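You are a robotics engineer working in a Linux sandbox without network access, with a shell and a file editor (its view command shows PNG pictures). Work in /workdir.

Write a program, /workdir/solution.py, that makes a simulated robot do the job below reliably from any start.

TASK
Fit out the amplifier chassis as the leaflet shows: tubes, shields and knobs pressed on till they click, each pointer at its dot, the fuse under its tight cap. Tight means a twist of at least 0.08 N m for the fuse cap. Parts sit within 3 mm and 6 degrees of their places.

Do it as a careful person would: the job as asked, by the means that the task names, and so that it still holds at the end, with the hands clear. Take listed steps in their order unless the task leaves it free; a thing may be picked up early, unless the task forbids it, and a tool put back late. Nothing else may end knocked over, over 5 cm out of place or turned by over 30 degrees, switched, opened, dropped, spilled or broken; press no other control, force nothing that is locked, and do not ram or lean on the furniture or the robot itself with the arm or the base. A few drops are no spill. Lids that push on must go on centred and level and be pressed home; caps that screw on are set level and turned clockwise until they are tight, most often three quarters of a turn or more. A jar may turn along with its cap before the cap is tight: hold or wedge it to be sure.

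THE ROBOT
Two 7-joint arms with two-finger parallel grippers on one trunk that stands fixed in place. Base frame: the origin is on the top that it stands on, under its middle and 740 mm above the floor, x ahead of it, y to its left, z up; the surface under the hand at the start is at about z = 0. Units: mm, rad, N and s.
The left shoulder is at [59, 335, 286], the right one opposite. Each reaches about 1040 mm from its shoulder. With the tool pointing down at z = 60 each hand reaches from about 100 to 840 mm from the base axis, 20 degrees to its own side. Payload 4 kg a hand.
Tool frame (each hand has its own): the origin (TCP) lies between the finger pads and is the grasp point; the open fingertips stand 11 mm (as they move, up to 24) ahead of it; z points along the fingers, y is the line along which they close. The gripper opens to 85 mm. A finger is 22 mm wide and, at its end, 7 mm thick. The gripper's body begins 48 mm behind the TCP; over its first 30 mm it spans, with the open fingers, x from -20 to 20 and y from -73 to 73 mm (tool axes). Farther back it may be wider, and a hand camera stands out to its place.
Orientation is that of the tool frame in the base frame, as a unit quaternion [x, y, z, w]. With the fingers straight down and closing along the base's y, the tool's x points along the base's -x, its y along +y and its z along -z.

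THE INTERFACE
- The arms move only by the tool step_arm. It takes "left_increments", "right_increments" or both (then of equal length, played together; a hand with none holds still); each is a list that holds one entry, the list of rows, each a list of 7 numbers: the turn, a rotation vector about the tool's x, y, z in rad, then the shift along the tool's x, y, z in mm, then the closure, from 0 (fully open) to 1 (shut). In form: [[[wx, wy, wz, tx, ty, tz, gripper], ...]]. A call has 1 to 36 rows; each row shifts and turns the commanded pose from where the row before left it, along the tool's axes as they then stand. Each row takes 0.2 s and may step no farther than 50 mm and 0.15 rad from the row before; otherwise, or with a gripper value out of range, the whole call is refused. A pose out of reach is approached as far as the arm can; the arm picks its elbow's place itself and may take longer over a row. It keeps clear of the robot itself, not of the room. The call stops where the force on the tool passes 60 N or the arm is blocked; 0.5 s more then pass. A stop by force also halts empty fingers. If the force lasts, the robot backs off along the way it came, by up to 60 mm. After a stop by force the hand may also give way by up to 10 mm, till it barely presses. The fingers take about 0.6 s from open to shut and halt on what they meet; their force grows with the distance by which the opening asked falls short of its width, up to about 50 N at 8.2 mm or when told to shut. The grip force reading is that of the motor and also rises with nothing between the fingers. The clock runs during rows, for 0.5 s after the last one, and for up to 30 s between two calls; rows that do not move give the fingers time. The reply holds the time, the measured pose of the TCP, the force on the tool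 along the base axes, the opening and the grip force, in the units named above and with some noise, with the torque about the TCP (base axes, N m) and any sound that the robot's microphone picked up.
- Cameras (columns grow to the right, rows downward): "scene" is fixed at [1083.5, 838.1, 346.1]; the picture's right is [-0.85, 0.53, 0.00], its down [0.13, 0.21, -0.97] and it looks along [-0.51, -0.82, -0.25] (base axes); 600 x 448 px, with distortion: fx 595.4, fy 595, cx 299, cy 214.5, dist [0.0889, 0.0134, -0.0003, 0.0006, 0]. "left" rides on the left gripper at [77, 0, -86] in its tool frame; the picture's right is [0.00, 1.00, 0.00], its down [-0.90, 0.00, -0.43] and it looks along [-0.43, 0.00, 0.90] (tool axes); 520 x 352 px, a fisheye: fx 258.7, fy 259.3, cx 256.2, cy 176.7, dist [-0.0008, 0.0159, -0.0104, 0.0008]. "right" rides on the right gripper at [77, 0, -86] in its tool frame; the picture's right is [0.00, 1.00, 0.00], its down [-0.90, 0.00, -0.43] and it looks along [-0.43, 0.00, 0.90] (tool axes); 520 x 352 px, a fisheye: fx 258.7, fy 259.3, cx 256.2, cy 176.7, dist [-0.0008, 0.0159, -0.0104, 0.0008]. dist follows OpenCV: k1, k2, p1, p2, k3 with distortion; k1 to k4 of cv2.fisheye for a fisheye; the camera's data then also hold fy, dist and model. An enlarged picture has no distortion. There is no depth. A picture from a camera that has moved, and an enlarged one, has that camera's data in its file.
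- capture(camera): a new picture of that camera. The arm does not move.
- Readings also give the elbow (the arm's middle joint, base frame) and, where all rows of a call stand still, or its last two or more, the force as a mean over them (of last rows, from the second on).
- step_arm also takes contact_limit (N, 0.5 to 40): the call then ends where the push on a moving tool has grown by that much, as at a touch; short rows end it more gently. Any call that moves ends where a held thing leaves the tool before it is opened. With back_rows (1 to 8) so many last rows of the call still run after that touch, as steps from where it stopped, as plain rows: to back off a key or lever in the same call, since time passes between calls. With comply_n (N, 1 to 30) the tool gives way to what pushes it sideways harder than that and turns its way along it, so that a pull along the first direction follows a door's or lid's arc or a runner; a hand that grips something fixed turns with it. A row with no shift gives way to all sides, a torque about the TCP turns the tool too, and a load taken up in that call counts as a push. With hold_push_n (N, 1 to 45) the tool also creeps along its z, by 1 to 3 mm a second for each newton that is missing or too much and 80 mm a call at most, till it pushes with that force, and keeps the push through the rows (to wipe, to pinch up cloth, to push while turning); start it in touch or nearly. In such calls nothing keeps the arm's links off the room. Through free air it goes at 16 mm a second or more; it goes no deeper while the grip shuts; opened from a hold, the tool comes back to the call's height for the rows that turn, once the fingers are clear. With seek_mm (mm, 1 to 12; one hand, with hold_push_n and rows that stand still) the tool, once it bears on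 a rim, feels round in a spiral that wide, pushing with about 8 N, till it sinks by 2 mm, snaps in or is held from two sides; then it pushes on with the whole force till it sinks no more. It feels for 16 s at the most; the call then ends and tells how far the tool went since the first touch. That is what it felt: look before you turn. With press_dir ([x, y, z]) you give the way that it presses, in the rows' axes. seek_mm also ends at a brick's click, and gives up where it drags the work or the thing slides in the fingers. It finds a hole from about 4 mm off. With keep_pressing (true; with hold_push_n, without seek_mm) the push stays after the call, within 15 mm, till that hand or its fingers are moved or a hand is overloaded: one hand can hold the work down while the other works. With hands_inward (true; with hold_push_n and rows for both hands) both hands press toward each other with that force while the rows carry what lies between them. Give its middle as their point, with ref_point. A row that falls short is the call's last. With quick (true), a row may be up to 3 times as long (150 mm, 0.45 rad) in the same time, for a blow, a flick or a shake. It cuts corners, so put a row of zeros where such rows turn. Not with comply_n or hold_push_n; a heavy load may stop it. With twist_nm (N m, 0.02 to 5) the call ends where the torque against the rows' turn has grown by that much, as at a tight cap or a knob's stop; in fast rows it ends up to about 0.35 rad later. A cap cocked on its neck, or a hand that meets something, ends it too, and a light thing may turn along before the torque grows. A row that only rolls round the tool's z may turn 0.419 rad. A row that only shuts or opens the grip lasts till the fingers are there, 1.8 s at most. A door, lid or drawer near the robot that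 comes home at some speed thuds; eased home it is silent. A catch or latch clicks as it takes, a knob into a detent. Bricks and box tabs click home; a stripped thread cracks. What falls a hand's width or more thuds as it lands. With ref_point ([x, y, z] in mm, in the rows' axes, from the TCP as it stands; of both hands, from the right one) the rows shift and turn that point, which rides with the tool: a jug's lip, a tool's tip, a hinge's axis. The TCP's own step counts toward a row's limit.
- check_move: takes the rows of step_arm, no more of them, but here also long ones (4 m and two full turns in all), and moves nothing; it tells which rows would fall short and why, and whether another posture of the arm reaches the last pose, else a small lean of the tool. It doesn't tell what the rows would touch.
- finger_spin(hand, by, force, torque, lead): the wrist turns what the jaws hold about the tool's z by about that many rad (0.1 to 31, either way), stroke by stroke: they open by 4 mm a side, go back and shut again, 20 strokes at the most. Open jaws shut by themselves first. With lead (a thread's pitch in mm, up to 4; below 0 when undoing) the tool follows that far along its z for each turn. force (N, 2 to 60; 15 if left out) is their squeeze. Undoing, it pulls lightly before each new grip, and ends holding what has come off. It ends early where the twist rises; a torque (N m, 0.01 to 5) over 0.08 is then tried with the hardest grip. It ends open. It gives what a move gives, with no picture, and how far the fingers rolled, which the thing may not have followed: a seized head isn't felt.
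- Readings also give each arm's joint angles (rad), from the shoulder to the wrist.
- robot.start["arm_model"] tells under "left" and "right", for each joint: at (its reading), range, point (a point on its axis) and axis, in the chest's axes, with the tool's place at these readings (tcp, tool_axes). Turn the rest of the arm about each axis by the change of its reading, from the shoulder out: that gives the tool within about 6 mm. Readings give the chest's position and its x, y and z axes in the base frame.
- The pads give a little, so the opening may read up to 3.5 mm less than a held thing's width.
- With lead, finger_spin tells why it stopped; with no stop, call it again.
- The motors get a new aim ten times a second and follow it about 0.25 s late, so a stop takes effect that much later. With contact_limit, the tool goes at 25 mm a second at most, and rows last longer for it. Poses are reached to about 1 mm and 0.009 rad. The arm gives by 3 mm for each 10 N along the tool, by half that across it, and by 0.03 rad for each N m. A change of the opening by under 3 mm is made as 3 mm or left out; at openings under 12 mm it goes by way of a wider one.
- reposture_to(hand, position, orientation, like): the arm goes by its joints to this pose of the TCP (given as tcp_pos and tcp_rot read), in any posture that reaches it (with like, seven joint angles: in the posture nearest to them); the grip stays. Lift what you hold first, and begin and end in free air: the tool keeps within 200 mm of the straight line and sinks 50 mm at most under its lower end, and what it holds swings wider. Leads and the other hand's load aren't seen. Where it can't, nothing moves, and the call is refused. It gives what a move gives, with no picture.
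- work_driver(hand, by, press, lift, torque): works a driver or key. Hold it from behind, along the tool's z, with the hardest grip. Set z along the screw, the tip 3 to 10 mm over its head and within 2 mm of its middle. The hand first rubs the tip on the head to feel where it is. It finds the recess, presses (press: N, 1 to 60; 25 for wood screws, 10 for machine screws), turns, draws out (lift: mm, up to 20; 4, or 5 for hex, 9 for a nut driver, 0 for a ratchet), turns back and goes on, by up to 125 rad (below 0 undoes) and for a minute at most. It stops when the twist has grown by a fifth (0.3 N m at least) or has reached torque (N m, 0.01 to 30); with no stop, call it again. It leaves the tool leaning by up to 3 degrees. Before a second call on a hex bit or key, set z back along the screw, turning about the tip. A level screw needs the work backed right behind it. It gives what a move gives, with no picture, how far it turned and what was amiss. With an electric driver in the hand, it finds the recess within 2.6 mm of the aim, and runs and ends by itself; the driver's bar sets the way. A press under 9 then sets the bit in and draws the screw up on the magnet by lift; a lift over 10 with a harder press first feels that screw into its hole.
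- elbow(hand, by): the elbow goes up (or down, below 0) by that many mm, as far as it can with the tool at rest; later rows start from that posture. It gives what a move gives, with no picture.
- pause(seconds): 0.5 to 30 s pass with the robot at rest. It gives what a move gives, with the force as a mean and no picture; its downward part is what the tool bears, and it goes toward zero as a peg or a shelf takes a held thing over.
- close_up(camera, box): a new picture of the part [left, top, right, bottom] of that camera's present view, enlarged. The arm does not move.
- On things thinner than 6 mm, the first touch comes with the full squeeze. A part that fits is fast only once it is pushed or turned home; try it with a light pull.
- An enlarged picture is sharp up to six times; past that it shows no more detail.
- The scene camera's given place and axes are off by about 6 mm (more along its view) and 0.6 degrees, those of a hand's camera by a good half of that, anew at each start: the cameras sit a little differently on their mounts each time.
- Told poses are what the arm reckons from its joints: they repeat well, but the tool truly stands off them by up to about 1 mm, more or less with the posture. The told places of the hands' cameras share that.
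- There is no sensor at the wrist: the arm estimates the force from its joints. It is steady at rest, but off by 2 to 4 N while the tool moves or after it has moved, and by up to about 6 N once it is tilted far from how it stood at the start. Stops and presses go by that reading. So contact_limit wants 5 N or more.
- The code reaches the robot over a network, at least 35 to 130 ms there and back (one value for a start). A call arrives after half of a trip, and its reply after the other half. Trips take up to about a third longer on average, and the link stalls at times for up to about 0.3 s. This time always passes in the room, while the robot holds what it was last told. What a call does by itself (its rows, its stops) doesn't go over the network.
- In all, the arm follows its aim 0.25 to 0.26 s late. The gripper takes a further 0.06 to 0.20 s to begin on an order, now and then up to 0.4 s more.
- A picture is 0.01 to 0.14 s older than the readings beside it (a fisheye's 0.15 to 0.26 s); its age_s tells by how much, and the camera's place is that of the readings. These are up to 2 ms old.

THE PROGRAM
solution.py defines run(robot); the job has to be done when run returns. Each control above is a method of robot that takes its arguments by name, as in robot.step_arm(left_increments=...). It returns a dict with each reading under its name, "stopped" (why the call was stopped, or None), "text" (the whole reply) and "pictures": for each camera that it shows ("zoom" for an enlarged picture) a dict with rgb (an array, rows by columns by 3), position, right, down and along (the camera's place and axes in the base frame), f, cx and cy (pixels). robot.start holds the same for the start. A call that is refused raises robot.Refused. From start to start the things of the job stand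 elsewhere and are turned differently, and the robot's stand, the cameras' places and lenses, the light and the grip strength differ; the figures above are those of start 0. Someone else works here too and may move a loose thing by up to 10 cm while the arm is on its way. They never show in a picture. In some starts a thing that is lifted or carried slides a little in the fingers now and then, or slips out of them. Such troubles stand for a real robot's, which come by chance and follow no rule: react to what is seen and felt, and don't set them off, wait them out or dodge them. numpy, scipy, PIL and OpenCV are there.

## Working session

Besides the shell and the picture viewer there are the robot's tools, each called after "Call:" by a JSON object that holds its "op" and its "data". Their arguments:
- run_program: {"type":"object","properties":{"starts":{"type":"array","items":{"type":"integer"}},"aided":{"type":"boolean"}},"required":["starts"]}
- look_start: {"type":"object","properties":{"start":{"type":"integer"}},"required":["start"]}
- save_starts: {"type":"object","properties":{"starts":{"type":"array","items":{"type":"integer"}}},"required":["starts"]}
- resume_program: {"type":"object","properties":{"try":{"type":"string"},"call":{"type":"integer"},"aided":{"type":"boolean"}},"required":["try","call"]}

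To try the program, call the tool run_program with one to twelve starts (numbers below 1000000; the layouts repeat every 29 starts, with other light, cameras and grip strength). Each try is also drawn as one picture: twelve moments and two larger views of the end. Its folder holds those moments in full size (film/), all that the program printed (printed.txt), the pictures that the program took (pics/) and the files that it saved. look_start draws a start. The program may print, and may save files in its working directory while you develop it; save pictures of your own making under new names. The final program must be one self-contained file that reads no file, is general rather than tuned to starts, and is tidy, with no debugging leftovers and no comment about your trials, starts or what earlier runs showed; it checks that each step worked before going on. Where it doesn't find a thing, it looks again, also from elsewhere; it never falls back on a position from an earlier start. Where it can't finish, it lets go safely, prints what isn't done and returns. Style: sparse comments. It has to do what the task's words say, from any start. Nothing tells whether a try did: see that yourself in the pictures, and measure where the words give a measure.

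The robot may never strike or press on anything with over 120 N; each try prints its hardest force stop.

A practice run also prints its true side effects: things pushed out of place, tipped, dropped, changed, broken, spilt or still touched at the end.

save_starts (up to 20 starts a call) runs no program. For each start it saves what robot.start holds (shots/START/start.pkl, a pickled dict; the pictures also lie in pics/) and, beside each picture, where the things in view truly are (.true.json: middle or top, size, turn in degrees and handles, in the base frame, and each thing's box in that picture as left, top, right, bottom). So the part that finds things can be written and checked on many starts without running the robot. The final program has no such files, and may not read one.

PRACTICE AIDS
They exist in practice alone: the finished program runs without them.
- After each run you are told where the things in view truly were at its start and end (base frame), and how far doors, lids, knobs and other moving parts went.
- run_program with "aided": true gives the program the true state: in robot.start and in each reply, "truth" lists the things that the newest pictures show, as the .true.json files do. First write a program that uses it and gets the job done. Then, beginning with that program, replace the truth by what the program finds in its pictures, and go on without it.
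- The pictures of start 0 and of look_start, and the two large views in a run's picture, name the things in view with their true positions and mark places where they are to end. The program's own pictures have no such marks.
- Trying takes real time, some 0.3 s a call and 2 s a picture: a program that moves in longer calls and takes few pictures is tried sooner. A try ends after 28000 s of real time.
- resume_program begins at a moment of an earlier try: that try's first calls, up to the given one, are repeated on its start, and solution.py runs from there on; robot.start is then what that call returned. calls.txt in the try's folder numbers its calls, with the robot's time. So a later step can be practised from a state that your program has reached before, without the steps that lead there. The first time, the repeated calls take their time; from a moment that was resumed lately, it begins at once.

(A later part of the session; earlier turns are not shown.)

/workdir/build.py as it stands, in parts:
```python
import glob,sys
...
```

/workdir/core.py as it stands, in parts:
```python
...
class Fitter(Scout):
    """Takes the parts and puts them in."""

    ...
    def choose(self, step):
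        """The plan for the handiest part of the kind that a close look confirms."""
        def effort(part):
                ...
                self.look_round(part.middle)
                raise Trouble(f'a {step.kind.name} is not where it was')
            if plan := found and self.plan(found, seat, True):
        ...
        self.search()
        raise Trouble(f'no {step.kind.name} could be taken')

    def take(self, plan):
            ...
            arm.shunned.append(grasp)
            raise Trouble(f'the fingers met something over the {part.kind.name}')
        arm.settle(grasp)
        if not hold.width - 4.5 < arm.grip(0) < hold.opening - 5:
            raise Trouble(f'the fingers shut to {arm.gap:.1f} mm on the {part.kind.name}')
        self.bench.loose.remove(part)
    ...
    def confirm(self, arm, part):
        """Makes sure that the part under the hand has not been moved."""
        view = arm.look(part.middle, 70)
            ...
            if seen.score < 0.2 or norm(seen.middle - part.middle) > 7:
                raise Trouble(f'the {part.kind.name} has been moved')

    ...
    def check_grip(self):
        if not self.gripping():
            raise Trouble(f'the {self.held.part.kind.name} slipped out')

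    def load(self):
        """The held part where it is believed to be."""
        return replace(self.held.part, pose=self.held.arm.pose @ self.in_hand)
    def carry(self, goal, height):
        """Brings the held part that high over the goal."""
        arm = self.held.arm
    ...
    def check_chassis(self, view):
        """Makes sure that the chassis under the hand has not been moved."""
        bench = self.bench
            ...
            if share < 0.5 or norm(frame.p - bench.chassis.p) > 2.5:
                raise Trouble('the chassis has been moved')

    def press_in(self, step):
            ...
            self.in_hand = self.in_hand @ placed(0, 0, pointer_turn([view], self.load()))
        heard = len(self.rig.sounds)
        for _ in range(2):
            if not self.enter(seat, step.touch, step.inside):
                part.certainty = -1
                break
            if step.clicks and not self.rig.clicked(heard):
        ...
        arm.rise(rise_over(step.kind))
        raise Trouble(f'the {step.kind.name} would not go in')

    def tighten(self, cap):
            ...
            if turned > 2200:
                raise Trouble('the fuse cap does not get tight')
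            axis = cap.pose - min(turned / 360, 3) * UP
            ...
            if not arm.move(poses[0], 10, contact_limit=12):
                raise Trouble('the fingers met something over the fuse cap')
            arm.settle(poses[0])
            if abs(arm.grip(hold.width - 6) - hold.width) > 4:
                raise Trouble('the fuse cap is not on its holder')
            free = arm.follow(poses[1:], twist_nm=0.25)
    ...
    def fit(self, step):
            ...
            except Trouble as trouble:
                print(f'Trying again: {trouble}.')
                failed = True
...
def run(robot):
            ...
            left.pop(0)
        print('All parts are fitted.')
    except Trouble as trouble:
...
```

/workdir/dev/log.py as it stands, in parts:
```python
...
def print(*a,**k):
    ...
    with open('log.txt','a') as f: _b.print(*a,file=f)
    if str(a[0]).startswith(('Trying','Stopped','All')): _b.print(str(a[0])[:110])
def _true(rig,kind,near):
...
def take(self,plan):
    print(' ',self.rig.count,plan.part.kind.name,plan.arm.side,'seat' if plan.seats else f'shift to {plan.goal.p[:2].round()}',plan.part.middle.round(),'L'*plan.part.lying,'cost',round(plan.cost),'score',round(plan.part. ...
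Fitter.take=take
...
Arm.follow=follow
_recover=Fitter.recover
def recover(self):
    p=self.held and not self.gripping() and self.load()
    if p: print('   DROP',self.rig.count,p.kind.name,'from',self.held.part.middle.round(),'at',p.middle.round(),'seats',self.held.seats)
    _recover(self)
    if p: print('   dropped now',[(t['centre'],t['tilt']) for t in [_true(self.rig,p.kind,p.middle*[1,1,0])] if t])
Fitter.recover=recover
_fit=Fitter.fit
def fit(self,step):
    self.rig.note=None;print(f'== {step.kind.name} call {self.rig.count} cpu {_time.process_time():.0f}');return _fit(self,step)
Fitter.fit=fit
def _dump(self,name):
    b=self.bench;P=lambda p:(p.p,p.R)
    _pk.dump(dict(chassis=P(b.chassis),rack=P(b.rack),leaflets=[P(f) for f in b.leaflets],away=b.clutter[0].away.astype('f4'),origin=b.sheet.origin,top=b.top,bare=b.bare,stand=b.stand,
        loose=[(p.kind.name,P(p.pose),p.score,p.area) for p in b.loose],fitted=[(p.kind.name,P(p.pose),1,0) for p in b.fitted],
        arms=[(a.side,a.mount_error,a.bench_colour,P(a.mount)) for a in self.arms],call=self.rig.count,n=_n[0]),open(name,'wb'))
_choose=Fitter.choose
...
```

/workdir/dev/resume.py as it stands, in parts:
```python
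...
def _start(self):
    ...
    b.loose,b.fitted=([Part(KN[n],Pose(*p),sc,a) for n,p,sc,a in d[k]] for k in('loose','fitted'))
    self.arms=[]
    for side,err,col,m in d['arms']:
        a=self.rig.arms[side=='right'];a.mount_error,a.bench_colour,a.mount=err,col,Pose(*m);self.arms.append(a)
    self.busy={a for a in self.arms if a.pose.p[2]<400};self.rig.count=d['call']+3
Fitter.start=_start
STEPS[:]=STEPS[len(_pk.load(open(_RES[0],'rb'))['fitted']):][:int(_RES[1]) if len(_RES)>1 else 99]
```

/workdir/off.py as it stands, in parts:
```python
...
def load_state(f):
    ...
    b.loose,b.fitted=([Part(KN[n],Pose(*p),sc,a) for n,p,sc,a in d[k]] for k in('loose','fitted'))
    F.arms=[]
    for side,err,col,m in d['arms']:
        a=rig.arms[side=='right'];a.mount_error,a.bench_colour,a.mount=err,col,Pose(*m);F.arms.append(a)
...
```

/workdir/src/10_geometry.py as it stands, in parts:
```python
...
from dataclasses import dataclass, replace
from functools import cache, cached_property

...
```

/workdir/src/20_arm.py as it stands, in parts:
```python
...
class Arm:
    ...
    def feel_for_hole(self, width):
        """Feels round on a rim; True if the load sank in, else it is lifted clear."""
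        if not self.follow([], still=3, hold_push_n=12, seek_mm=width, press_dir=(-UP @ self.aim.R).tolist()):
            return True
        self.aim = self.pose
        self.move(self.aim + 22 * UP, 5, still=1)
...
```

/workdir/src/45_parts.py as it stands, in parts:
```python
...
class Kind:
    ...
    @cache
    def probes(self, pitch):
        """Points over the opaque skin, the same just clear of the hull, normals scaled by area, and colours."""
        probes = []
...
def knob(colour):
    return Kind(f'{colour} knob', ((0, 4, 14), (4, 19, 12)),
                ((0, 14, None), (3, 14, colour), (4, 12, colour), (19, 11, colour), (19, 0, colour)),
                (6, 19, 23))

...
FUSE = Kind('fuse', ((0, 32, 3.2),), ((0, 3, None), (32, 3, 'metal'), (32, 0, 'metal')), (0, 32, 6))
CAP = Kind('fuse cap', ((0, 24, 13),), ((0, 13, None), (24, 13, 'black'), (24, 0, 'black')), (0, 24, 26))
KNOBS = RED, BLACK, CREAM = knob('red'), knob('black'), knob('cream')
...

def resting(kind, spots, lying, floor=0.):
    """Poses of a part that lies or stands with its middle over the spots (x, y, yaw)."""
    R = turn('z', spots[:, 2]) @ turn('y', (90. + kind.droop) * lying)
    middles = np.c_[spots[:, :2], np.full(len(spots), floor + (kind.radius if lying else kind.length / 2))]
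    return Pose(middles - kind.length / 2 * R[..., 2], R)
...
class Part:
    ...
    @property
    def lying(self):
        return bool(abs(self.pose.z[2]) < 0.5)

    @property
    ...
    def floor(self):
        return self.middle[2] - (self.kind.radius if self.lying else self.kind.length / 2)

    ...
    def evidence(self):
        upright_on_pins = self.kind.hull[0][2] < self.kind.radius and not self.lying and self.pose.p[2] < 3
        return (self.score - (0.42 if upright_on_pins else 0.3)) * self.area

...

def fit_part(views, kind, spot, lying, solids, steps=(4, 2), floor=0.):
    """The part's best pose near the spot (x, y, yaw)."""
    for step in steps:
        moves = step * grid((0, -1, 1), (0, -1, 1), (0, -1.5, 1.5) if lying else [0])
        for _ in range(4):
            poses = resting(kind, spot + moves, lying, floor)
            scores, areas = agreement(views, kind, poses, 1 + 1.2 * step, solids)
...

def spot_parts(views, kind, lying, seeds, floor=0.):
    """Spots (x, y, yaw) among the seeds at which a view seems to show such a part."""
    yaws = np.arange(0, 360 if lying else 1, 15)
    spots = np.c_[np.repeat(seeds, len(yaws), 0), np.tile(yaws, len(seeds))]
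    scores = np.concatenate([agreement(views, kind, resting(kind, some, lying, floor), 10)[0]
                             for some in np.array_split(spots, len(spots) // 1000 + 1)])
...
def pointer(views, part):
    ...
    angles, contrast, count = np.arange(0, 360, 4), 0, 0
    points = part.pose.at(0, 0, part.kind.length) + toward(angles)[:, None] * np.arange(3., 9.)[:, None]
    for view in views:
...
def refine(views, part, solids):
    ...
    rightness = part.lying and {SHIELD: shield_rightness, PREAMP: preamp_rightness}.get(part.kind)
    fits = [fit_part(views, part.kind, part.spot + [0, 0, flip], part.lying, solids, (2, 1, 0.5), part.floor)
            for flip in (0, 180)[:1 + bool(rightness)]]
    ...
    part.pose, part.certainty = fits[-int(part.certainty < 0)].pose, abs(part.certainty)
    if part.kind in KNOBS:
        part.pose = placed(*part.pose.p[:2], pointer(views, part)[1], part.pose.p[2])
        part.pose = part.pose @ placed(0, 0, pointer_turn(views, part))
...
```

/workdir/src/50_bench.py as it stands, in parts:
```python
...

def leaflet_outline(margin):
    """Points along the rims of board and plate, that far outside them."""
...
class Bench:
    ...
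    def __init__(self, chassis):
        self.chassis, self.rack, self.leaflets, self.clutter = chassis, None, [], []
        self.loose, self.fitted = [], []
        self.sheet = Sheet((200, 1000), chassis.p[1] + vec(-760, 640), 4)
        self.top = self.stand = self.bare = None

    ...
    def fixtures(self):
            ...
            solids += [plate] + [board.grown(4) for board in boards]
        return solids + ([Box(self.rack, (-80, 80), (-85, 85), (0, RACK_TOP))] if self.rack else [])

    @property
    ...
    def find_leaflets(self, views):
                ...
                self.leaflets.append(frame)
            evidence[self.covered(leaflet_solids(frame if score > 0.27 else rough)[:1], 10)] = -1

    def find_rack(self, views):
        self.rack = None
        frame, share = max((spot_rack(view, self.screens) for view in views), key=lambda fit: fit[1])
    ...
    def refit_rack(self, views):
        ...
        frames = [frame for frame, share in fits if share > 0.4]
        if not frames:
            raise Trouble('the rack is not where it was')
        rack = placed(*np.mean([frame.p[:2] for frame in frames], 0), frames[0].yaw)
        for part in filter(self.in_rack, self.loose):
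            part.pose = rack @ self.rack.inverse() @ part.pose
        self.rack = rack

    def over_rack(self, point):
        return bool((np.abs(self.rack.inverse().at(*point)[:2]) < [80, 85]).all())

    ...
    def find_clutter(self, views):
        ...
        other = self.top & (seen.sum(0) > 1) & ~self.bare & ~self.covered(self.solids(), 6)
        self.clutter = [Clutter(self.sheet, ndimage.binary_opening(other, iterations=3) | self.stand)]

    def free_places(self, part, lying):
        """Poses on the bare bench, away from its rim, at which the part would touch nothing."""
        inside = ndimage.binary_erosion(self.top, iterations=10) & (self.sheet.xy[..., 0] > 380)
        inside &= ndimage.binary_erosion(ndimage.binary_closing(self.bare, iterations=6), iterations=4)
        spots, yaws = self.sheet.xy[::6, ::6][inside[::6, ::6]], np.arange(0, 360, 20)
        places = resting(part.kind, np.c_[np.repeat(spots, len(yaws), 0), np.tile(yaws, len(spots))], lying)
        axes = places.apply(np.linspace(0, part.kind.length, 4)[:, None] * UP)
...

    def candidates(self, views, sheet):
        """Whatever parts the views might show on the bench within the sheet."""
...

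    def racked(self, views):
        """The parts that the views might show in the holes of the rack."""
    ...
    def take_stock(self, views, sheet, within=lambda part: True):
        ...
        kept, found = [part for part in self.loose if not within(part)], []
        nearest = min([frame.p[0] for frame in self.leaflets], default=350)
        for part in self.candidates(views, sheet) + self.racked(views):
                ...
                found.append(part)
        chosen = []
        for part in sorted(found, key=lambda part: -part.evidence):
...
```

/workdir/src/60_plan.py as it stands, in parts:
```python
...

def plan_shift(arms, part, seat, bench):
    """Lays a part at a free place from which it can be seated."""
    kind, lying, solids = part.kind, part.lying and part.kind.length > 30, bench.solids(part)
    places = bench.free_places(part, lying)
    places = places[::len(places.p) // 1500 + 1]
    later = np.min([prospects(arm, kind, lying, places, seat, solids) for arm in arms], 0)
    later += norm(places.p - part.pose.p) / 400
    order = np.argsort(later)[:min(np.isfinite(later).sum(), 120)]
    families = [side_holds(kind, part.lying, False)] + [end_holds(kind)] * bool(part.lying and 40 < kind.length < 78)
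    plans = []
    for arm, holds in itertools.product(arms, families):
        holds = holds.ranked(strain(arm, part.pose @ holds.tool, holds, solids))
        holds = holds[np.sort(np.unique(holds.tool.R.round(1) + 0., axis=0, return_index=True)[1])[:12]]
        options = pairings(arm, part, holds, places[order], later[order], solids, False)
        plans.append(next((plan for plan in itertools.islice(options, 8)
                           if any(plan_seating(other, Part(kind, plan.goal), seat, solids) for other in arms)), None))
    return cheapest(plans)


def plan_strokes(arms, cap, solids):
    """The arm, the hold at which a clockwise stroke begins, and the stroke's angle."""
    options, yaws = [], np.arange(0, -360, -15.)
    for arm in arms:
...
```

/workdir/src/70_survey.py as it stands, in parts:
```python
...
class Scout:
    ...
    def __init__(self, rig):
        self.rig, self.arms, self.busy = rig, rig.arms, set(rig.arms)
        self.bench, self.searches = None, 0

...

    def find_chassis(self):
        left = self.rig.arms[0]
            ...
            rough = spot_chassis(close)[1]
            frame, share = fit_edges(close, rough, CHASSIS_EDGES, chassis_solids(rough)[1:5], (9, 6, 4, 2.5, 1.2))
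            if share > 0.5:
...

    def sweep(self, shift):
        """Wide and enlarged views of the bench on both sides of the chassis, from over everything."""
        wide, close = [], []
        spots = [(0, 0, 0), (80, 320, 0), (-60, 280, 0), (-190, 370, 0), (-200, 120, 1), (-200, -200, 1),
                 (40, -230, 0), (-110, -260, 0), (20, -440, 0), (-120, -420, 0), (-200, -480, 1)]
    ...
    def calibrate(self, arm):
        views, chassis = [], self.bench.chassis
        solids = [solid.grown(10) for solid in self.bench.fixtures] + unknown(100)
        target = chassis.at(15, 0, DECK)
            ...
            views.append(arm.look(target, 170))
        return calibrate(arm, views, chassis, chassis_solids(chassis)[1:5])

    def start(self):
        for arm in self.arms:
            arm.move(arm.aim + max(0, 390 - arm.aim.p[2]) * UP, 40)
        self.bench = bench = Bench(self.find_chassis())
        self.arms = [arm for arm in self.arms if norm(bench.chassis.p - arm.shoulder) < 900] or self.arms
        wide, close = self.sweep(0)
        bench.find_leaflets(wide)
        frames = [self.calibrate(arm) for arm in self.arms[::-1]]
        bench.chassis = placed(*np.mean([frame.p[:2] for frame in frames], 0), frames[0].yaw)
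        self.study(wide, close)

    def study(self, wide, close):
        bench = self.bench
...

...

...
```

```bash
cd /workdir && cp -r src /tmp/src_029 && python3 - <<'E'
import re
def sub(f,a,b,n=1):
    s=open('src/'+f).read();assert s.count(a)>=1,(f,a);assert n==0 or s.count(a)==n,(f,a,s.count(a));open('src/'+f,'w').write(s.replace(a,b))
P='45_parts.py'
sub(P,"""    @cache
    def probes""","""    def middle_height(self, tilt):
        return self.radius if tilt == 90 else self.length / 2

    @cache
    def probes""")
sub(P,"""((0, 14, None), (3, 14, colour), (4, 12, colour), (19, 11, colour), (19, 0, colour)),
                (6, 19, 23))""","""((0, 0, None), (0, 14, colour), (3, 14, colour), (4, 12, colour), (19, 11, colour), (19, 0, colour)),
                (6, 19, 23), 6.)""")
sub(P,"((0, 13, None), (24, 13, 'black'), (24, 0, 'black'))","((0, 0, None), (0, 13, 'black'), (24, 13, 'black'), (24, 0, 'black'))")
sub(P,'''def resting(kind, spots, lying, floor=0.):
    """Poses of a part that lies or stands with its middle over the spots (x, y, yaw)."""
    R = turn('z', spots[:, 2]) @ turn('y', (90. + kind.droop) * lying)
    middles = np.c_[spots[:, :2], np.full(len(spots), floor + (kind.radius if lying else kind.length / 2))]''',
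'''def resting(kind, spots, tilt, floor=0.):
    """Poses of a part with its middle over the spots (x, y, yaw): upright, lying or upside down at tilt 0, 90, 180."""
    R = turn('z', spots[:, 2]) @ turn('y', tilt + kind.droop * (tilt == 90))
    middles = np.c_[spots[:, :2], np.full(len(spots), floor + kind.middle_height(tilt))]''')
sub(P,'''    def lying(self):
        return bool(abs(self.pose.z[2]) < 0.5)
''','''    def tilt(self):
        return 90 - 90 * round(self.pose.z[2])

    @property
    def lying(self):
        return self.tilt == 90
''')
sub(P,"self.middle[2] - (self.kind.radius if self.lying else self.kind.length / 2)","self.middle[2] - self.kind.middle_height(self.tilt)")
sub(P,'''        upright_on_pins = self.kind.hull[0][2] < self.kind.radius and not self.lying and self.pose.p[2] < 3
        return (self.score - (0.42 if upright_on_pins else 0.3)) * self.area''',
'''        on_pins = self.kind.hull[0][2] < self.kind.radius and not self.lying and not 5 < self.floor < 15
        fallen = self.kind.length < 30 and self.tilt > 0
        return (self.score - (0.42 if on_pins or fallen else 0.3)) * self.area''')
sub(P,"def fit_part(views, kind, spot, lying, solids","def fit_part(views, kind, spot, tilt, solids")
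sub(P,"(0, -1.5, 1.5) if lying else [0])","(0, -1.5, 1.5) if tilt == 90 else [0])")
sub(P,"resting(kind, spot + moves, lying, floor)","resting(kind, spot + moves, tilt, floor)")
sub(P,"def spot_parts(views, kind, lying, seeds, floor=0.)","def spot_parts(views, kind, tilt, seeds, floor)")
sub(P,"np.arange(0, 360 if lying else 1, 15)","np.arange(0, 360 if tilt == 90 else 1, 15)")
sub(P,"resting(kind, some, lying, floor)","resting(kind, some, tilt, floor)")
sub(P,"points = part.pose.at(0, 0, part.kind.length) + toward","points = part.middle + part.kind.length / 2 * UP + toward")
sub(P,"part.spot + [0, 0, flip], part.lying, solids","part.spot + [0, 0, flip], part.tilt, solids")
sub(P,"    if part.kind in KNOBS:\n        part.pose = placed","    if part.kind in KNOBS and not part.tilt:\n        part.pose = placed")

B='50_bench.py'
sub(B,"""        self.loose, self.fitted = [], []
""","""        self.loose, self.fitted, self.fallen = [], [], set()
""")
sub(B,"self.top = self.stand = self.bare = None","self.top = self.stand = self.bare = self.foreign = None")
sub(B,"""        return solids + ([Box(self.rack, (-80, 80), (-85, 85), (0, RACK_TOP))] if self.rack else [])
""","""        return solids + ([rack_solid(self.rack)] if self.rack else [])
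""")
sub(B,'''def leaflet_outline''','''def rack_solid(frame):
    return Box(frame, (-80, 80), (-85, 85), (0, RACK_TOP))


def leaflet_outline''')
sub(B,"""            evidence[self.covered(leaflet_solids(frame if score > 0.27 else rough)[:1], 10)] = -1
""","""            evidence[self.covered(leaflet_solids(frame if score > 0.27 else rough)[:1], 10)] = -1
        if self.foreign is None:
            self.foreign = self.sheet.xy[..., 0] < min([frame.p[0] for frame in self.leaflets], default=350)
""")
sub(B,"""        if not frames:
            raise Trouble('the rack is not where it was')
        rack = placed(*np.mean([frame.p[:2] for frame in frames], 0), frames[0].yaw)
        for part in filter(self.in_rack, self.loose):
            part.pose = rack @ self.rack.inverse() @ part.pose
        self.rack = rack
""","""        if frames:
            rack = placed(*np.mean([frame.p[:2] for frame in frames], 0), frames[0].yaw)
            for part in filter(self.in_rack, self.loose):
                part.pose = rack @ self.rack.inverse() @ part.pose
            self.rack = rack

    def with_chassis(self, frame):
        \"\"\"The fitted parts as they would stand with the chassis at this frame.\"\"\"
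        return [replace(part, pose=frame @ self.chassis.inverse() @ part.pose) for part in self.fitted]
""")
sub(B,"""ndimage.binary_opening(other, iterations=3) | self.stand)]
""","""ndimage.binary_opening(other, iterations=3) | self.stand)]
        self.foreign &= ~ndimage.binary_erosion(ndimage.binary_closing(self.bare), iterations=3)
""")
sub(B,"def free_places(self, part, lying):","def free_places(self, part, tilt):")
sub(B,"(self.sheet.xy[..., 0] > 380)","(self.sheet.xy[..., 0] > 380) & ~self.foreign")
sub(B,"np.tile(yaws, len(spots))], lying)","np.tile(yaws, len(spots))], tilt)")
s=open('src/'+B).read();a=s.index("    def candidates(");b=s.index("    def racked(")
s=s[:a]+'''    def levels(self):
        """Where parts may be: the height of each level, its cells, and the kinds to look for there."""
        under_boards = [Box(frame, (-94, 45), (-210, 210), (0, 12)) for frame in self.leaflets]
        top = ndimage.binary_erosion(self.top, iterations=2) & ~ndimage.binary_dilation(self.stand) \\
            & ~self.covered(self.screens + under_boards, 4)
        yield 0., top, (RECTIFIER, POWER, PREAMP, SHIELD, CAP, *KNOBS)
        if self.fallen:
            yield RACK_TOP, self.covered([rack_solid(self.rack)], 0), self.fallen
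            yield DECK, self.covered(chassis_solids(self.chassis)[:1], 0), self.fallen

    def candidates(self, views, sheet, floor, cells, kinds):
        """Whatever parts the views might show on a level, within the sheet."""
        points, screens = sheet.points(floor + 11), self.screens + [solid for part in self.fitted for solid in part.solids]
        seen = np.array([view.shows(points, screens) for view in views])
        fused = {name: np.where(seen, [view.pick(view.likeness[name], points) for view in views], 1).min(0) * seen.any(0)
                 for name in ('metal', 'black', 'brown', 'blue', 'red', 'cream')}
        pale = self.covered([leaflet_solids(frame)[0] for frame in self.leaflets] + screens[:1], 4)[self.sheet.cell(points)]
        fused['metal'] = np.where(pale, 2 * fused['black'] - 1, fused['metal']).clip(0) + fused['brown']
        found = []
        for kind in kinds:
            likely = cv2.GaussianBlur(fused[kind.skin[-1][2]], (0, 0), 1) > 0.3
            seeds = sheet.xy[likely & cells[self.sheet.cell(points)]]
            tilts = (0, 90) if kind.length > 30 else (0, 90, 180) if kind in self.fallen else (0,)
            for tilt in tilts * bool(len(seeds)):
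                for spot in spot_parts(views, kind, tilt, seeds, floor):
                    showing = [view for view in views if view.shows(vec(*spot[:2], floor + 15)[None], screens)[0]]
                    found += [fit_part(showing, kind, spot + [0, 0, flip], tilt, screens, floor=floor)
                              for flip in (0, 180)[:(1 + (tilt == 90)) * bool(showing)]]
        solids = chassis_solids(self.chassis) + [rack_solid(self.rack)] + screens[len(self.screens):]
        return [part for part in found if part.score > 0.33 and cells[self.sheet.cell(part.middle)]
                and min(solid.distance(part.balls[0]).min() for solid in solids) > 0.35 * part.kind.radius]

'''+s[b:]
a=s.index("        nearest = min([frame.p[0]");b=s.index("        chosen = []")
s=s[:a]+'''        for part in [part for level in self.levels() for part in self.candidates(views, sheet, *level)] + self.racked(views):
            if part.kind.length < 30 and not part.lying:
                contrast, angle = pointer(views, part)
                if (contrast > 0.15) != (part.kind in KNOBS and not part.tilt):
                    continue
                part.pose = Pose(part.pose.p, turn('z', angle) @ turn('y', part.tilt))
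            if part.score > 0.33 and (part.kind in (SHIELD, *KNOBS) or not self.foreign[self.sheet.cell(part.middle)]):
                found.append(part)
'''+s[b:]
open('src/'+B,'w').write(s)
sub(B,"""        return bool((np.abs(self.rack.inverse().at(*point)[:2]) < [80, 85]).all())""","""        return bool(rack_solid(self.rack).distance(vec(*point[:2], RACK_TOP / 2)) < 0)""")

L='60_plan.py'
s=open('src/'+L).read();a=s.index("def plan_shift");b=s.index("def plan_strokes")
s=s[:a]+'''def plan_shift(arms, part, seat, bench):
    """Lays a part at a free place from which it can be seated; a short one that has fallen over gets a quarter turn."""
    kind, solids = part.kind, bench.solids(part)
    tilt = part.tilt if kind.length > 30 else max(part.tilt - 90, 0)
    places = bench.free_places(part, tilt)
    places = places[::len(places.p) // 1500 + 1]
    later = np.min([prospects(arm, kind, tilt == 90, places, seat, solids) for arm in arms], 0)
    later += norm(places.p - part.pose.p) / 400
    order = np.argsort(later)[:min(np.isfinite(later).sum(), 120)]
    families = [side_holds(kind, part.tilt > 0, False)] + [end_holds(kind)] * (part.lying and 40 < kind.length < 78)
    spins, plans = [placed(0, 0, yaw) for yaw in range(0, 360 if part.tilt == 180 else 1, 45)], []
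    for arm, holds, spin in itertools.product(arms, families, spins):
        holds = replace(holds, tool=spin @ holds.tool)
        holds = holds.ranked(strain(arm, part.pose @ holds.tool, holds, solids))
        holds = holds[np.sort(np.unique(holds.tool.R.round(1) + 0., axis=0, return_index=True)[1])[:12]]
        options = pairings(arm, part, holds, places[order] @ spin.inverse(), later[order], solids, False)
        plans.append(next((plan for plan in itertools.islice(options, 8)
                           if any(plan_seating(other, Part(kind, plan.goal @ spin), seat, solids) for other in arms)), None))
    return cheapest(plans)


'''+s[b:]
open('src/'+L,'w').write(s)

A='20_arm.py'
sub(A,"""        if not self.follow([], still=3, hold_push_n=12, seek_mm=width, press_dir=(-UP @ self.aim.R).tolist()):
            return True
""","""        heard = len(self.rig.sounds)
        self.follow([], still=3, hold_push_n=12, seek_mm=width, press_dir=(-UP @ self.aim.R).tolist())
        if 'sank' in self.rig.reply['text'] or self.rig.clicked(heard):
            return True
""")

S='70_survey.py'
sub(S,"""    def find_chassis(self):""","""    def tall_things(self, chassis):
        \"\"\"What stands on the chassis and hides its print.\"\"\"
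        fitted = self.bench.with_chassis(chassis) if self.bench else []
        return chassis_solids(chassis)[1:5] + [solid for part in fitted for solid in part.solids]

    def find_chassis(self):""")
sub(S,"CHASSIS_EDGES, chassis_solids(rough)[1:5], (9","CHASSIS_EDGES, self.tall_things(rough), (9")
sub(S,"+ unknown(100)","+ unknown(150 if self.bench.fitted else 100)")
sub(S,"return calibrate(arm, views, chassis, chassis_solids(chassis)[1:5])","return calibrate(arm, views, chassis, self.tall_things(chassis))")
s=open('src/'+S).read();a=s.index("    def start(self)");b=s.index("    def study(")
s=s[:a]+'''    def start(self):
        for arm in self.arms:
            arm.move(arm.aim + max(0, 390 - arm.aim.p[2]) * UP, 40)
        self.bench = bench = Bench(self.find_chassis())
        self.arms = [arm for arm in self.rig.arms if norm(bench.chassis.p - arm.shoulder) < 900] or self.rig.arms
        wide, close = self.sweep()
        bench.find_leaflets(wide)
        self.measure_chassis()
        self.study(wide, close)

    def measure_chassis(self):
        frames = [self.calibrate(arm) for arm in self.arms[::-1]]
        self.bench.move_chassis(placed(*np.mean([frame.p[:2] for frame in frames], 0), frames[0].yaw))

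'''+s[b:]
open('src/'+S,'w').write(s)
sub(S,'''    def sweep(self, shift):
        """Wide and enlarged views of the bench on both sides of the chassis, from over everything."""
        wide, close = [], []
''','''    def sweep(self):
        """Wide and enlarged views of the bench on both sides of the chassis, each time from other places."""
        wide, close, shift = [], [], 60 * toward(130. * self.sweeps) * bool(self.sweeps)
        self.sweeps += 1
''')
sub(S,'''        """Surveys the bench anew, each time from other places."""
        self.searches += 1
        self.study(*self.sweep(60 * toward(130 * self.searches)))''','''        self.study(*self.sweep())''')
sub(S,"self.bench, self.searches = None, 0","self.bench, self.sweeps = None, 0")
sub(B,"""    def over_rack(""","""    def move_chassis(self, frame):
        self.fitted, self.chassis = self.with_chassis(frame), frame

    def of_kind(self, kind):
        return [part for part in self.loose if part.kind is kind]

    def over_rack(""")
sub(S,"[other for other in bench.loose if other.kind is part.kind and norm(","[other for other in bench.of_kind(part.kind) if norm(")
sub(S,"self.examine(vec(*point[:2], 10), 135, 330, 3)","self.examine(vec(*point[:2], 15), 135, 330, 3)")
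E
cat > src/80_job.py <<'E'


# ---------------------------------------------------------------- the job

@dataclass
class Step:
    """A part, its place on the chassis, and the heights of its foot on the rim, surely past it, and seated."""
    kind: Kind
    place: tuple
    touch: float
    inside: float
    seated: float
    clicks: bool = True


STEPS = [Step(kind, place, 67.5, 61, 57) for kind, place in zip((RECTIFIER, POWER, POWER), OCTALS)] \
    + [Step(PREAMP, place, 65.5, 61, 58) for place in NOVALS] + [Step(SHIELD, place, 65, 60.5, 57) for place in NOVALS] \
    + [Step(FUSE, HOLDER, 75, 68, 63, False), Step(CAP, HOLDER, 76, 0, 72, False)] \
    + [Step(kind, place, 70.5, 62, 58) for kind, place in zip((RED, BLACK, BLACK, CREAM), SHAFTS)]
THREAD = 950.


class Fitter(Scout):
    """Takes the parts and puts them in."""

    def __init__(self, rig):
        super().__init__(rig)
        self.held = self.in_hand = self.dropped = None
        self.chassis_moved, self.turned, self.attempts = False, 0., []

    def plan(self, part, seat, thorough):
        ready = not part.tilt or part.lying and part.kind not in KNOBS
        direct = cheapest(plan_seating(arm, part, seat, self.bench.solids(part)) for arm in self.arms if ready)
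        if not thorough or self.bench.in_rack(part) or direct and direct.cost < 24:
            return direct
        shift = plan_shift(self.arms, part, seat, self.bench)
        return shift if shift and (not direct or shift.cost < direct.cost + 8) else direct

    def choose(self, step):
        """The plan for the handiest part of the kind that a close look confirms."""
        def effort(part):
            plan, tried = self.plan(part, seat, False), sum(norm(part.middle - point) < 30 for point in self.attempts)
            return (plan.cost if plan else 40) + 100 * max(0.45 - part.score, 0) + 10 * tried + part.floor

        seat = self.bench.chassis @ placed(*step.place, 180, step.seated)
        for part in sorted(self.bench.of_kind(step.kind), key=effort):
            found = self.inspect(part)
            if not found and part.score > 0.45:
                self.look_round(part.middle)
                raise Trouble(f'a {step.kind.name} is not where it was')
            if plan := found and self.plan(found, seat, True):
                return plan
        self.search()
        raise Trouble(f'no {step.kind.name} could be taken')

    def take(self, plan):
        arm, part, hold = plan.arm, plan.part, plan.hold
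        grasp = part.pose @ hold.tool
        self.attempts.append(part.middle)
        self.use(arm)
        arm.grip(hold.opening)
        arm.travel(grasp + LIFT * UP, self.solids())
        self.confirm(arm, part)
        if not arm.move(grasp + 3 * UP, 10, contact_limit=12):
            arm.shunned.append(grasp)
            raise Trouble(f'the fingers met something over the {part.kind.name}')
        arm.settle(grasp)
        if not hold.width - 4.5 < arm.grip(0) < hold.opening - 5:
            raise Trouble(f'the fingers shut to {arm.gap:.1f} mm on the {part.kind.name}')
        self.bench.loose.remove(part)
        self.held, self.in_hand = plan, centred(arm.pose.inverse() @ part.pose, part.kind, hold)
        arm.rise(LIFT)
        self.check_grip()

    def confirm(self, arm, part):
        """Makes sure that the part under the hand has not been moved."""
        view, screens = arm.look(part.middle, 70), self.bench.screens
        if view.shows(part.balls[0], screens).mean() > 0.6:
            if agreement([view], part.kind, part.pose[None], 3, screens)[0][0] < 0.35 * part.score:
                raise Trouble(f'the {part.kind.name} has been moved')

    def gripping(self):
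        return self.held.arm.gap > self.held.hold.width - 4.5

    def check_grip(self):
        if not self.gripping():
            raise Trouble(f'the {self.held.part.kind.name} slipped out')

    def load(self):
        """The held part where it is believed to be."""
        return replace(self.held.part, pose=self.held.arm.pose @ self.in_hand)

    def carry(self, goal, height):
        """Brings the held part that high over the goal."""
        arm = self.held.arm
        arm.travel(goal @ self.in_hand.inverse() + height * UP, self.solids(), Part(self.held.part.kind, self.in_hand).balls)
        self.check_grip()

    def let_go(self, pose, parts):
        plan, self.held = self.held, None
        plan.arm.move(Pose(plan.arm.pose.p, plan.arm.aim.R), still=1)
        plan.arm.grip(plan.hold.opening)
        parts.append(part := replace(plan.part, pose=pose, score=1.))
        plan.arm.rise(max(2 * part.middle[2] - part.floor + 45 - plan.arm.pose.p[2], LIFT))

    def lay_down(self, goal):
        arm, part = self.held.arm, replace(self.held.part, pose=goal)
        self.carry(goal, LIFT)
        if self.bench.in_rack(part):
            self.enter(goal, RACK_TOP, RACK_TOP - 3)
        else:
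            arm.move(goal @ self.in_hand.inverse() + 10 * UP, 12)
            arm.move(arm.aim - 13 * UP, 2.5, still=1, contact_limit=7)
        self.check_grip()
        self.let_go(goal, self.bench.loose)

    def enter(self, goal, touch, inside):
        """Gets the foot of the held part past a rim at the height touch; above the height inside it feels for the hole."""
        arm = self.held.arm
        for width in (5, 7, 10):
            if arm.move(goal @ self.in_hand.inverse() + (touch - goal.p[2] + 5) * UP, 10, contact_limit=10):
                arm.settle(arm.aim)
                arm.move(arm.aim - (self.load().pose.p[2] - goal.p[2] + 3) * UP, 2.5, still=1, contact_limit=7)
            self.check_grip()
            if self.load().pose.p[2] < inside or arm.feel_for_hole(width):
                return True
        return False

    def check_chassis(self, view):
        """Makes sure that the chassis under the hand has not been moved."""
        chassis = self.bench.chassis
        hiding = self.tall_things(chassis) + self.load().solids
        if view.shows(chassis.apply(CHASSIS_EDGES[0]) + UP, hiding).sum() > 80:
            frame, share = fit_edges(view, chassis, CHASSIS_EDGES, hiding)
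            if share < 0.4 or norm(frame.p - chassis.p) > 3:
                self.chassis_moved = True
                raise Trouble('the chassis has been moved')

    def press_in(self, step):
        arm, seat, part = self.held.arm, self.held.goal, self.held.part
        self.carry(seat, rise_over(step.kind))
        view = arm.look(seat.p, 130)
        self.check_chassis(view)
        if step.kind in KNOBS:
            self.in_hand = self.in_hand @ placed(0, 0, pointer_turn([view], self.load()))
        heard = len(self.rig.sounds)
        for inside in (step.inside, 0):
            if not self.enter(seat, step.touch, inside):
                part.certainty = -1
                break
            if step.clicks and not self.rig.clicked(heard):
                arm.press(46)
            self.check_grip()
            if self.rig.clicked(heard) if step.clicks else self.load().pose.p[2] < step.seated + 7:
                return self.let_go(seat, self.bench.fitted)
        arm.rise(rise_over(step.kind))
        raise Trouble(f'the {step.kind.name} would not go in')

    def tighten(self, cap):
        """Turns the cap clockwise about its axis, stroke by stroke, till three strokes running are stopped at once."""
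        arm, hold, sweep = plan_strokes(self.arms, cap, self.bench.solids(cap))
        self.use(arm)
        arm.grip(hold.opening)
        arm.travel(cap.pose @ hold.tool + LIFT * UP, self.solids())
        stalls, most = 0, self.turned + 2 * THREAD
        while self.turned < THREAD or stalls < 3:
            if self.turned > most or stalls > 12:
                raise Trouble('the fuse cap does not get tight')
            axis = cap.pose - min(self.turned / 360, 3) * UP
            poses = [axis @ placed(0, 0, -angle) @ hold.tool for angle in np.linspace(0, sweep, int(sweep / 6) + 1)]
            if not arm.move(poses[0], 10, contact_limit=12):
                raise Trouble('the fingers met something over the fuse cap')
            arm.settle(poses[0])
            if abs(arm.grip(hold.width - 6) - hold.width) > 4:
                self.dropped, self.turned = self.bench.fitted.pop(), 0.
                raise Trouble('the fuse cap is not on its holder')
            arm.follow(poses[1:], twist_nm=0.25 + 0.05 * stalls * (self.turned < THREAD))
            done = wrap(poses[0].yaw - arm.pose.yaw)
            self.turned, stalls = self.turned + done, stalls + 1 if done < 12 else 0
            arm.grip(hold.opening)
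            arm.follow([pose for pose in poses if wrap(poses[0].yaw - pose.yaw) < done][:0:-1])
        arm.rise(LIFT)

    def free_hands(self):
        """Puts back what is held and gets the hands clear."""
        if self.held and self.gripping():
            self.lay_down(self.held.part.pose)
        if self.held:
            self.dropped, self.held = self.load(), None
        for arm in self.busy:
            if arm.opening < arm.gap + 3:
                arm.grip(float(np.clip(arm.gap + 10, 30, OPEN)))
            if arm.pose.p[2] < 150:
                arm.rise(LIFT)

    def recover(self):
        """Frees the hands after a mishap, and looks for what has been dropped or moved."""
        self.free_hands()
        if self.chassis_moved:
            self.bench.move_chassis(self.find_chassis())
            self.measure_chassis()
            self.chassis_moved = False
        if lost := self.dropped:
            self.bench.fallen.add(lost.kind)
            known = len(self.bench.of_kind(lost.kind))
            self.look_round(lost.middle)
            self.dropped = None
            if len(self.bench.of_kind(lost.kind)) <= known:
                self.search()

    def persist(self, action, rounds):
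        """Repeats the action, with a recovery after each mishap, till it returns True."""
        mishap = None
        for _ in range(rounds):
            try:
                if mishap:
                    self.recover()
                mishap = None
                if action():
                    return
            except Trouble as trouble:
                mishap = trouble
                print(f'Trying again: {trouble}.')
        raise Trouble(mishap or 'it takes too many tries')

    def advance(self, number):
        """Brings the step with this number one move further; True once it is done."""
        step, fitted = STEPS[number], self.bench.fitted
        if len(fitted) == number:
            plan = self.choose(step)
            self.take(plan)
            if not plan.seats:
                return self.lay_down(plan.goal)
            self.press_in(step)
        if step.kind is CAP:
            self.tighten(fitted[-1])
        return True

    def withdraw(self):
        """Leaves the hands empty and away from the work."""
        for action in [self.free_hands, self.set_down] + [partial(self.park, arm) for arm in self.busy]:
            try:
                action()
            except Trouble as trouble:
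                print(f'While withdrawing: {trouble}.')

    def set_down(self):
        """Lowers a part that could not be put back onto whatever is under it."""
        if self.held:
            load = self.load()
            self.held.arm.move(self.held.arm.aim - load.floor * UP, 5, still=1, contact_limit=7)
            self.let_go(self.load().pose, self.bench.loose)


def run(robot):
    fitter, done = Fitter(Rig(robot)), 0
    try:
        fitter.persist(fitter.start, 3)
        for done in range(len(STEPS)):
            fitter.persist(partial(fitter.advance, done), 14)
        print('All parts are fitted.')
    except Trouble as trouble:
        print(f'Stopped: {trouble}. Not done: {", ".join(step.kind.name for step in STEPS[done:])}.')
    fitter.withdraw()
E
sed -i 's/from functools import cache, cached_property/from functools import cache, cached_property, partial/' src/10_geometry.py
python3 - <<'E'
s=open('/workdir/src/70_survey.py').read()
s=s.replace("""        self.measure_chassis()
        self.study(wide, close)
""","""        self.measure_chassis()
        self.study(wide, close)
        return True
""").replace("    def start(self):\n","    def start(self):\n        \"\"\"Surveys the bench; True once that is done.\"\"\"\n")
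open('/workdir/src/70_survey.py','w').write(s)
s=open('/workdir/dev/log.py').read()
a=s.index("_recover=Fitter.recover");b=s.index("def _dump")
s=s[:a]+'''_recover=Fitter.recover
def recover(self):
    p=self.held and not self.gripping() and self.load()
    if p: print('   DROP',self.rig.count,p.kind.name,'from',self.held.part.middle.round(),'at',p.middle.round(),'seats',self.held.seats)
    _recover(self)
    if p: print('   dropped now',[(t['centre'],t['tilt']) for t in [_true(self.rig,p.kind,p.middle*[1,1,0])] if t],'seen',[(q.middle.round().tolist(),q.tilt,round(float(q.score),2)) for q in self.bench.of_kind(p.kind)])
Fitter.recover=recover
_fit=Fitter.advance;_last=[None]
def advance(self,n):
    self.rig.note=None
    if n<len(self.bench.fitted)-1: return True
    if n!=_last[0]: print(f'== {STEPS[n].kind.name} call {self.rig.count} cpu {_time.process_time():.0f}')
    _last[0]=n
    return _fit(self,n)
Fitter.advance=advance
'''+s[b:]
s=s.replace("stand=b.stand,","stand=b.stand,foreign=b.foreign,fallen=[k.name for k in b.fallen],").replace("'L'*plan.part.lying","plan.part.tilt").replace("('Trying','Stopped','All')","('Trying','Stopped','All','While')")
open('/workdir/dev/log.py','w').write(s)
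s=open('/workdir/dev/resume.py').read()
s=s.replace("    self.arms=[]\n","    b.foreign=d.get('foreign',(b.sheet.xy[...,0]<380));b.fallen={KN[n] for n in d.get('fallen',[])};self.sweeps=1\n    self.arms=[]\n").replace("self.rig.count=d['call']+3\n","self.rig.count=d['call']+3\n    return True\n")
s=s[:s.index("STEPS[:]=")]+"STEPS[:]=STEPS[:len(_pk.load(open(_RES[0],'rb'))['fitted'])+(int(_RES[1]) if len(_RES)>1 else 99)]\n"
open('/workdir/dev/resume.py','w').write(s)
s=open('/workdir/off.py').read()
s=s.replace("    F.arms=[]\n","    b.foreign=d.get('foreign',(b.sheet.xy[...,0]<380));b.fallen={KN[n] for n in d.get('fallen',[])}\n    F.arms=[]\n")
open('/workdir/off.py','w').write(s)
E
grep -n "foreign\|fallen" src/*.py | wc -l; python3 build.py hooks log && python3 -c "import solution"; ls ds/0 | head -30; ls runs | grep -c start
```

```text
15
calls.txt
film
film.png
moves.txt
pics
printed.txt
solution.py
v001.pkl
v002.pkl
v003.pkl
v004.pkl
v005.pkl
v006.pkl
v007.pkl
v008.pkl
v009.pkl
v010.pkl
v011.pkl
v012.pkl
v013.pkl
v014.pkl
v015.pkl
71
```

```bash
cd /workdir && export OMP_NUM_THREADS=1 OPENBLAS_NUM_THREADS=1 && sed -i 's/if arm.opening < arm.gap + 3:/if arm.opening < max(arm.gap - 2, 1):/' src/80_job.py && python3 build.py hooks log && ls -la ds | head -5; ls runs | sed 's/_start/ /' | awk '{a[$1]=a[$1]" "$2} END{for(k in a) print k,a[k]}' | sort | tail -22; df -h /workdir | tail -1; du -sh runs
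```

```text
total 8
drwxr-xr-x  2 agent agent 4096 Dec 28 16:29 .
drwxr-xr-x 10 agent agent 4096 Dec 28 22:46 ..
lrwxrwxrwx  1 agent agent   24 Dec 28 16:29 0 -> /workdir/runs/012_start0
lrwxrwxrwx  1 agent agent   24 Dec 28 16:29 1 -> /workdir/runs/012_start1
008  0
009  0
010  0
011  0 28
012  0 1 10 11 2 3 4 5 6 7 8 9
013  12 13 14 15 16 17 18 19 20
014  21 22 23 24 25 26 27 28
015  0
016  0
017  0
018  0
019  0
020  0
021  0
022  0 23 28
023  9
024  9
025  9
026  9
027  0 1 2 3
028  0 1 2 3 4 5
029  10 11 12 3 4 6 7 8
/dev/vda        252G  5.1G   77G   7% /
3.5G	runs
```

```bash
cd /workdir && export OMP_NUM_THREADS=1 OPENBLAS_NUM_THREADS=1 && sed -i 's/Part(POWER,placed(0,0)),True)/Part(POWER,placed(0,0)),90)/' t20.py && (python3 t20.py runs/029_start{3,4,6,7,8} runs/022_start23 runs/022_start28 & python3 t20.py runs/029_start{10,11,12} runs/028_start{0,1,2,5}; wait)
```

```text
10 2 11.0
11 2 14.1
12 2 12.7
0 2 12.6
1 2 11.6
2 2 12.3
5 2 13.5
3 2 12.4
4 2 12.2
6 2 12.9
7 2 14.1
8 2 14.9
23 2 15.5 FALSE black S 0.39 [320. -85.  10.] FALSE power L 0.33 [ 768. -199.   16.]
28 2 12.2
```

```bash
cd /workdir && python3 - <<'E'
s=open('src/50_bench.py').read()
a="            if part.score > 0.33 and (part.kind in (SHIELD, *KNOBS) or not self.foreign[self.sheet.cell(part.middle)]):\n"
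assert a in s
s=s.replace(a,"            if part.score > (0.33 if not self.foreign[self.sheet.cell(part.middle)] else 0.5 if part.kind in (SHIELD, *KNOBS) else 1):\n")
open('src/50_bench.py','w').write(s)
E
python3 build.py hooks log
```

```text
(no output)
```

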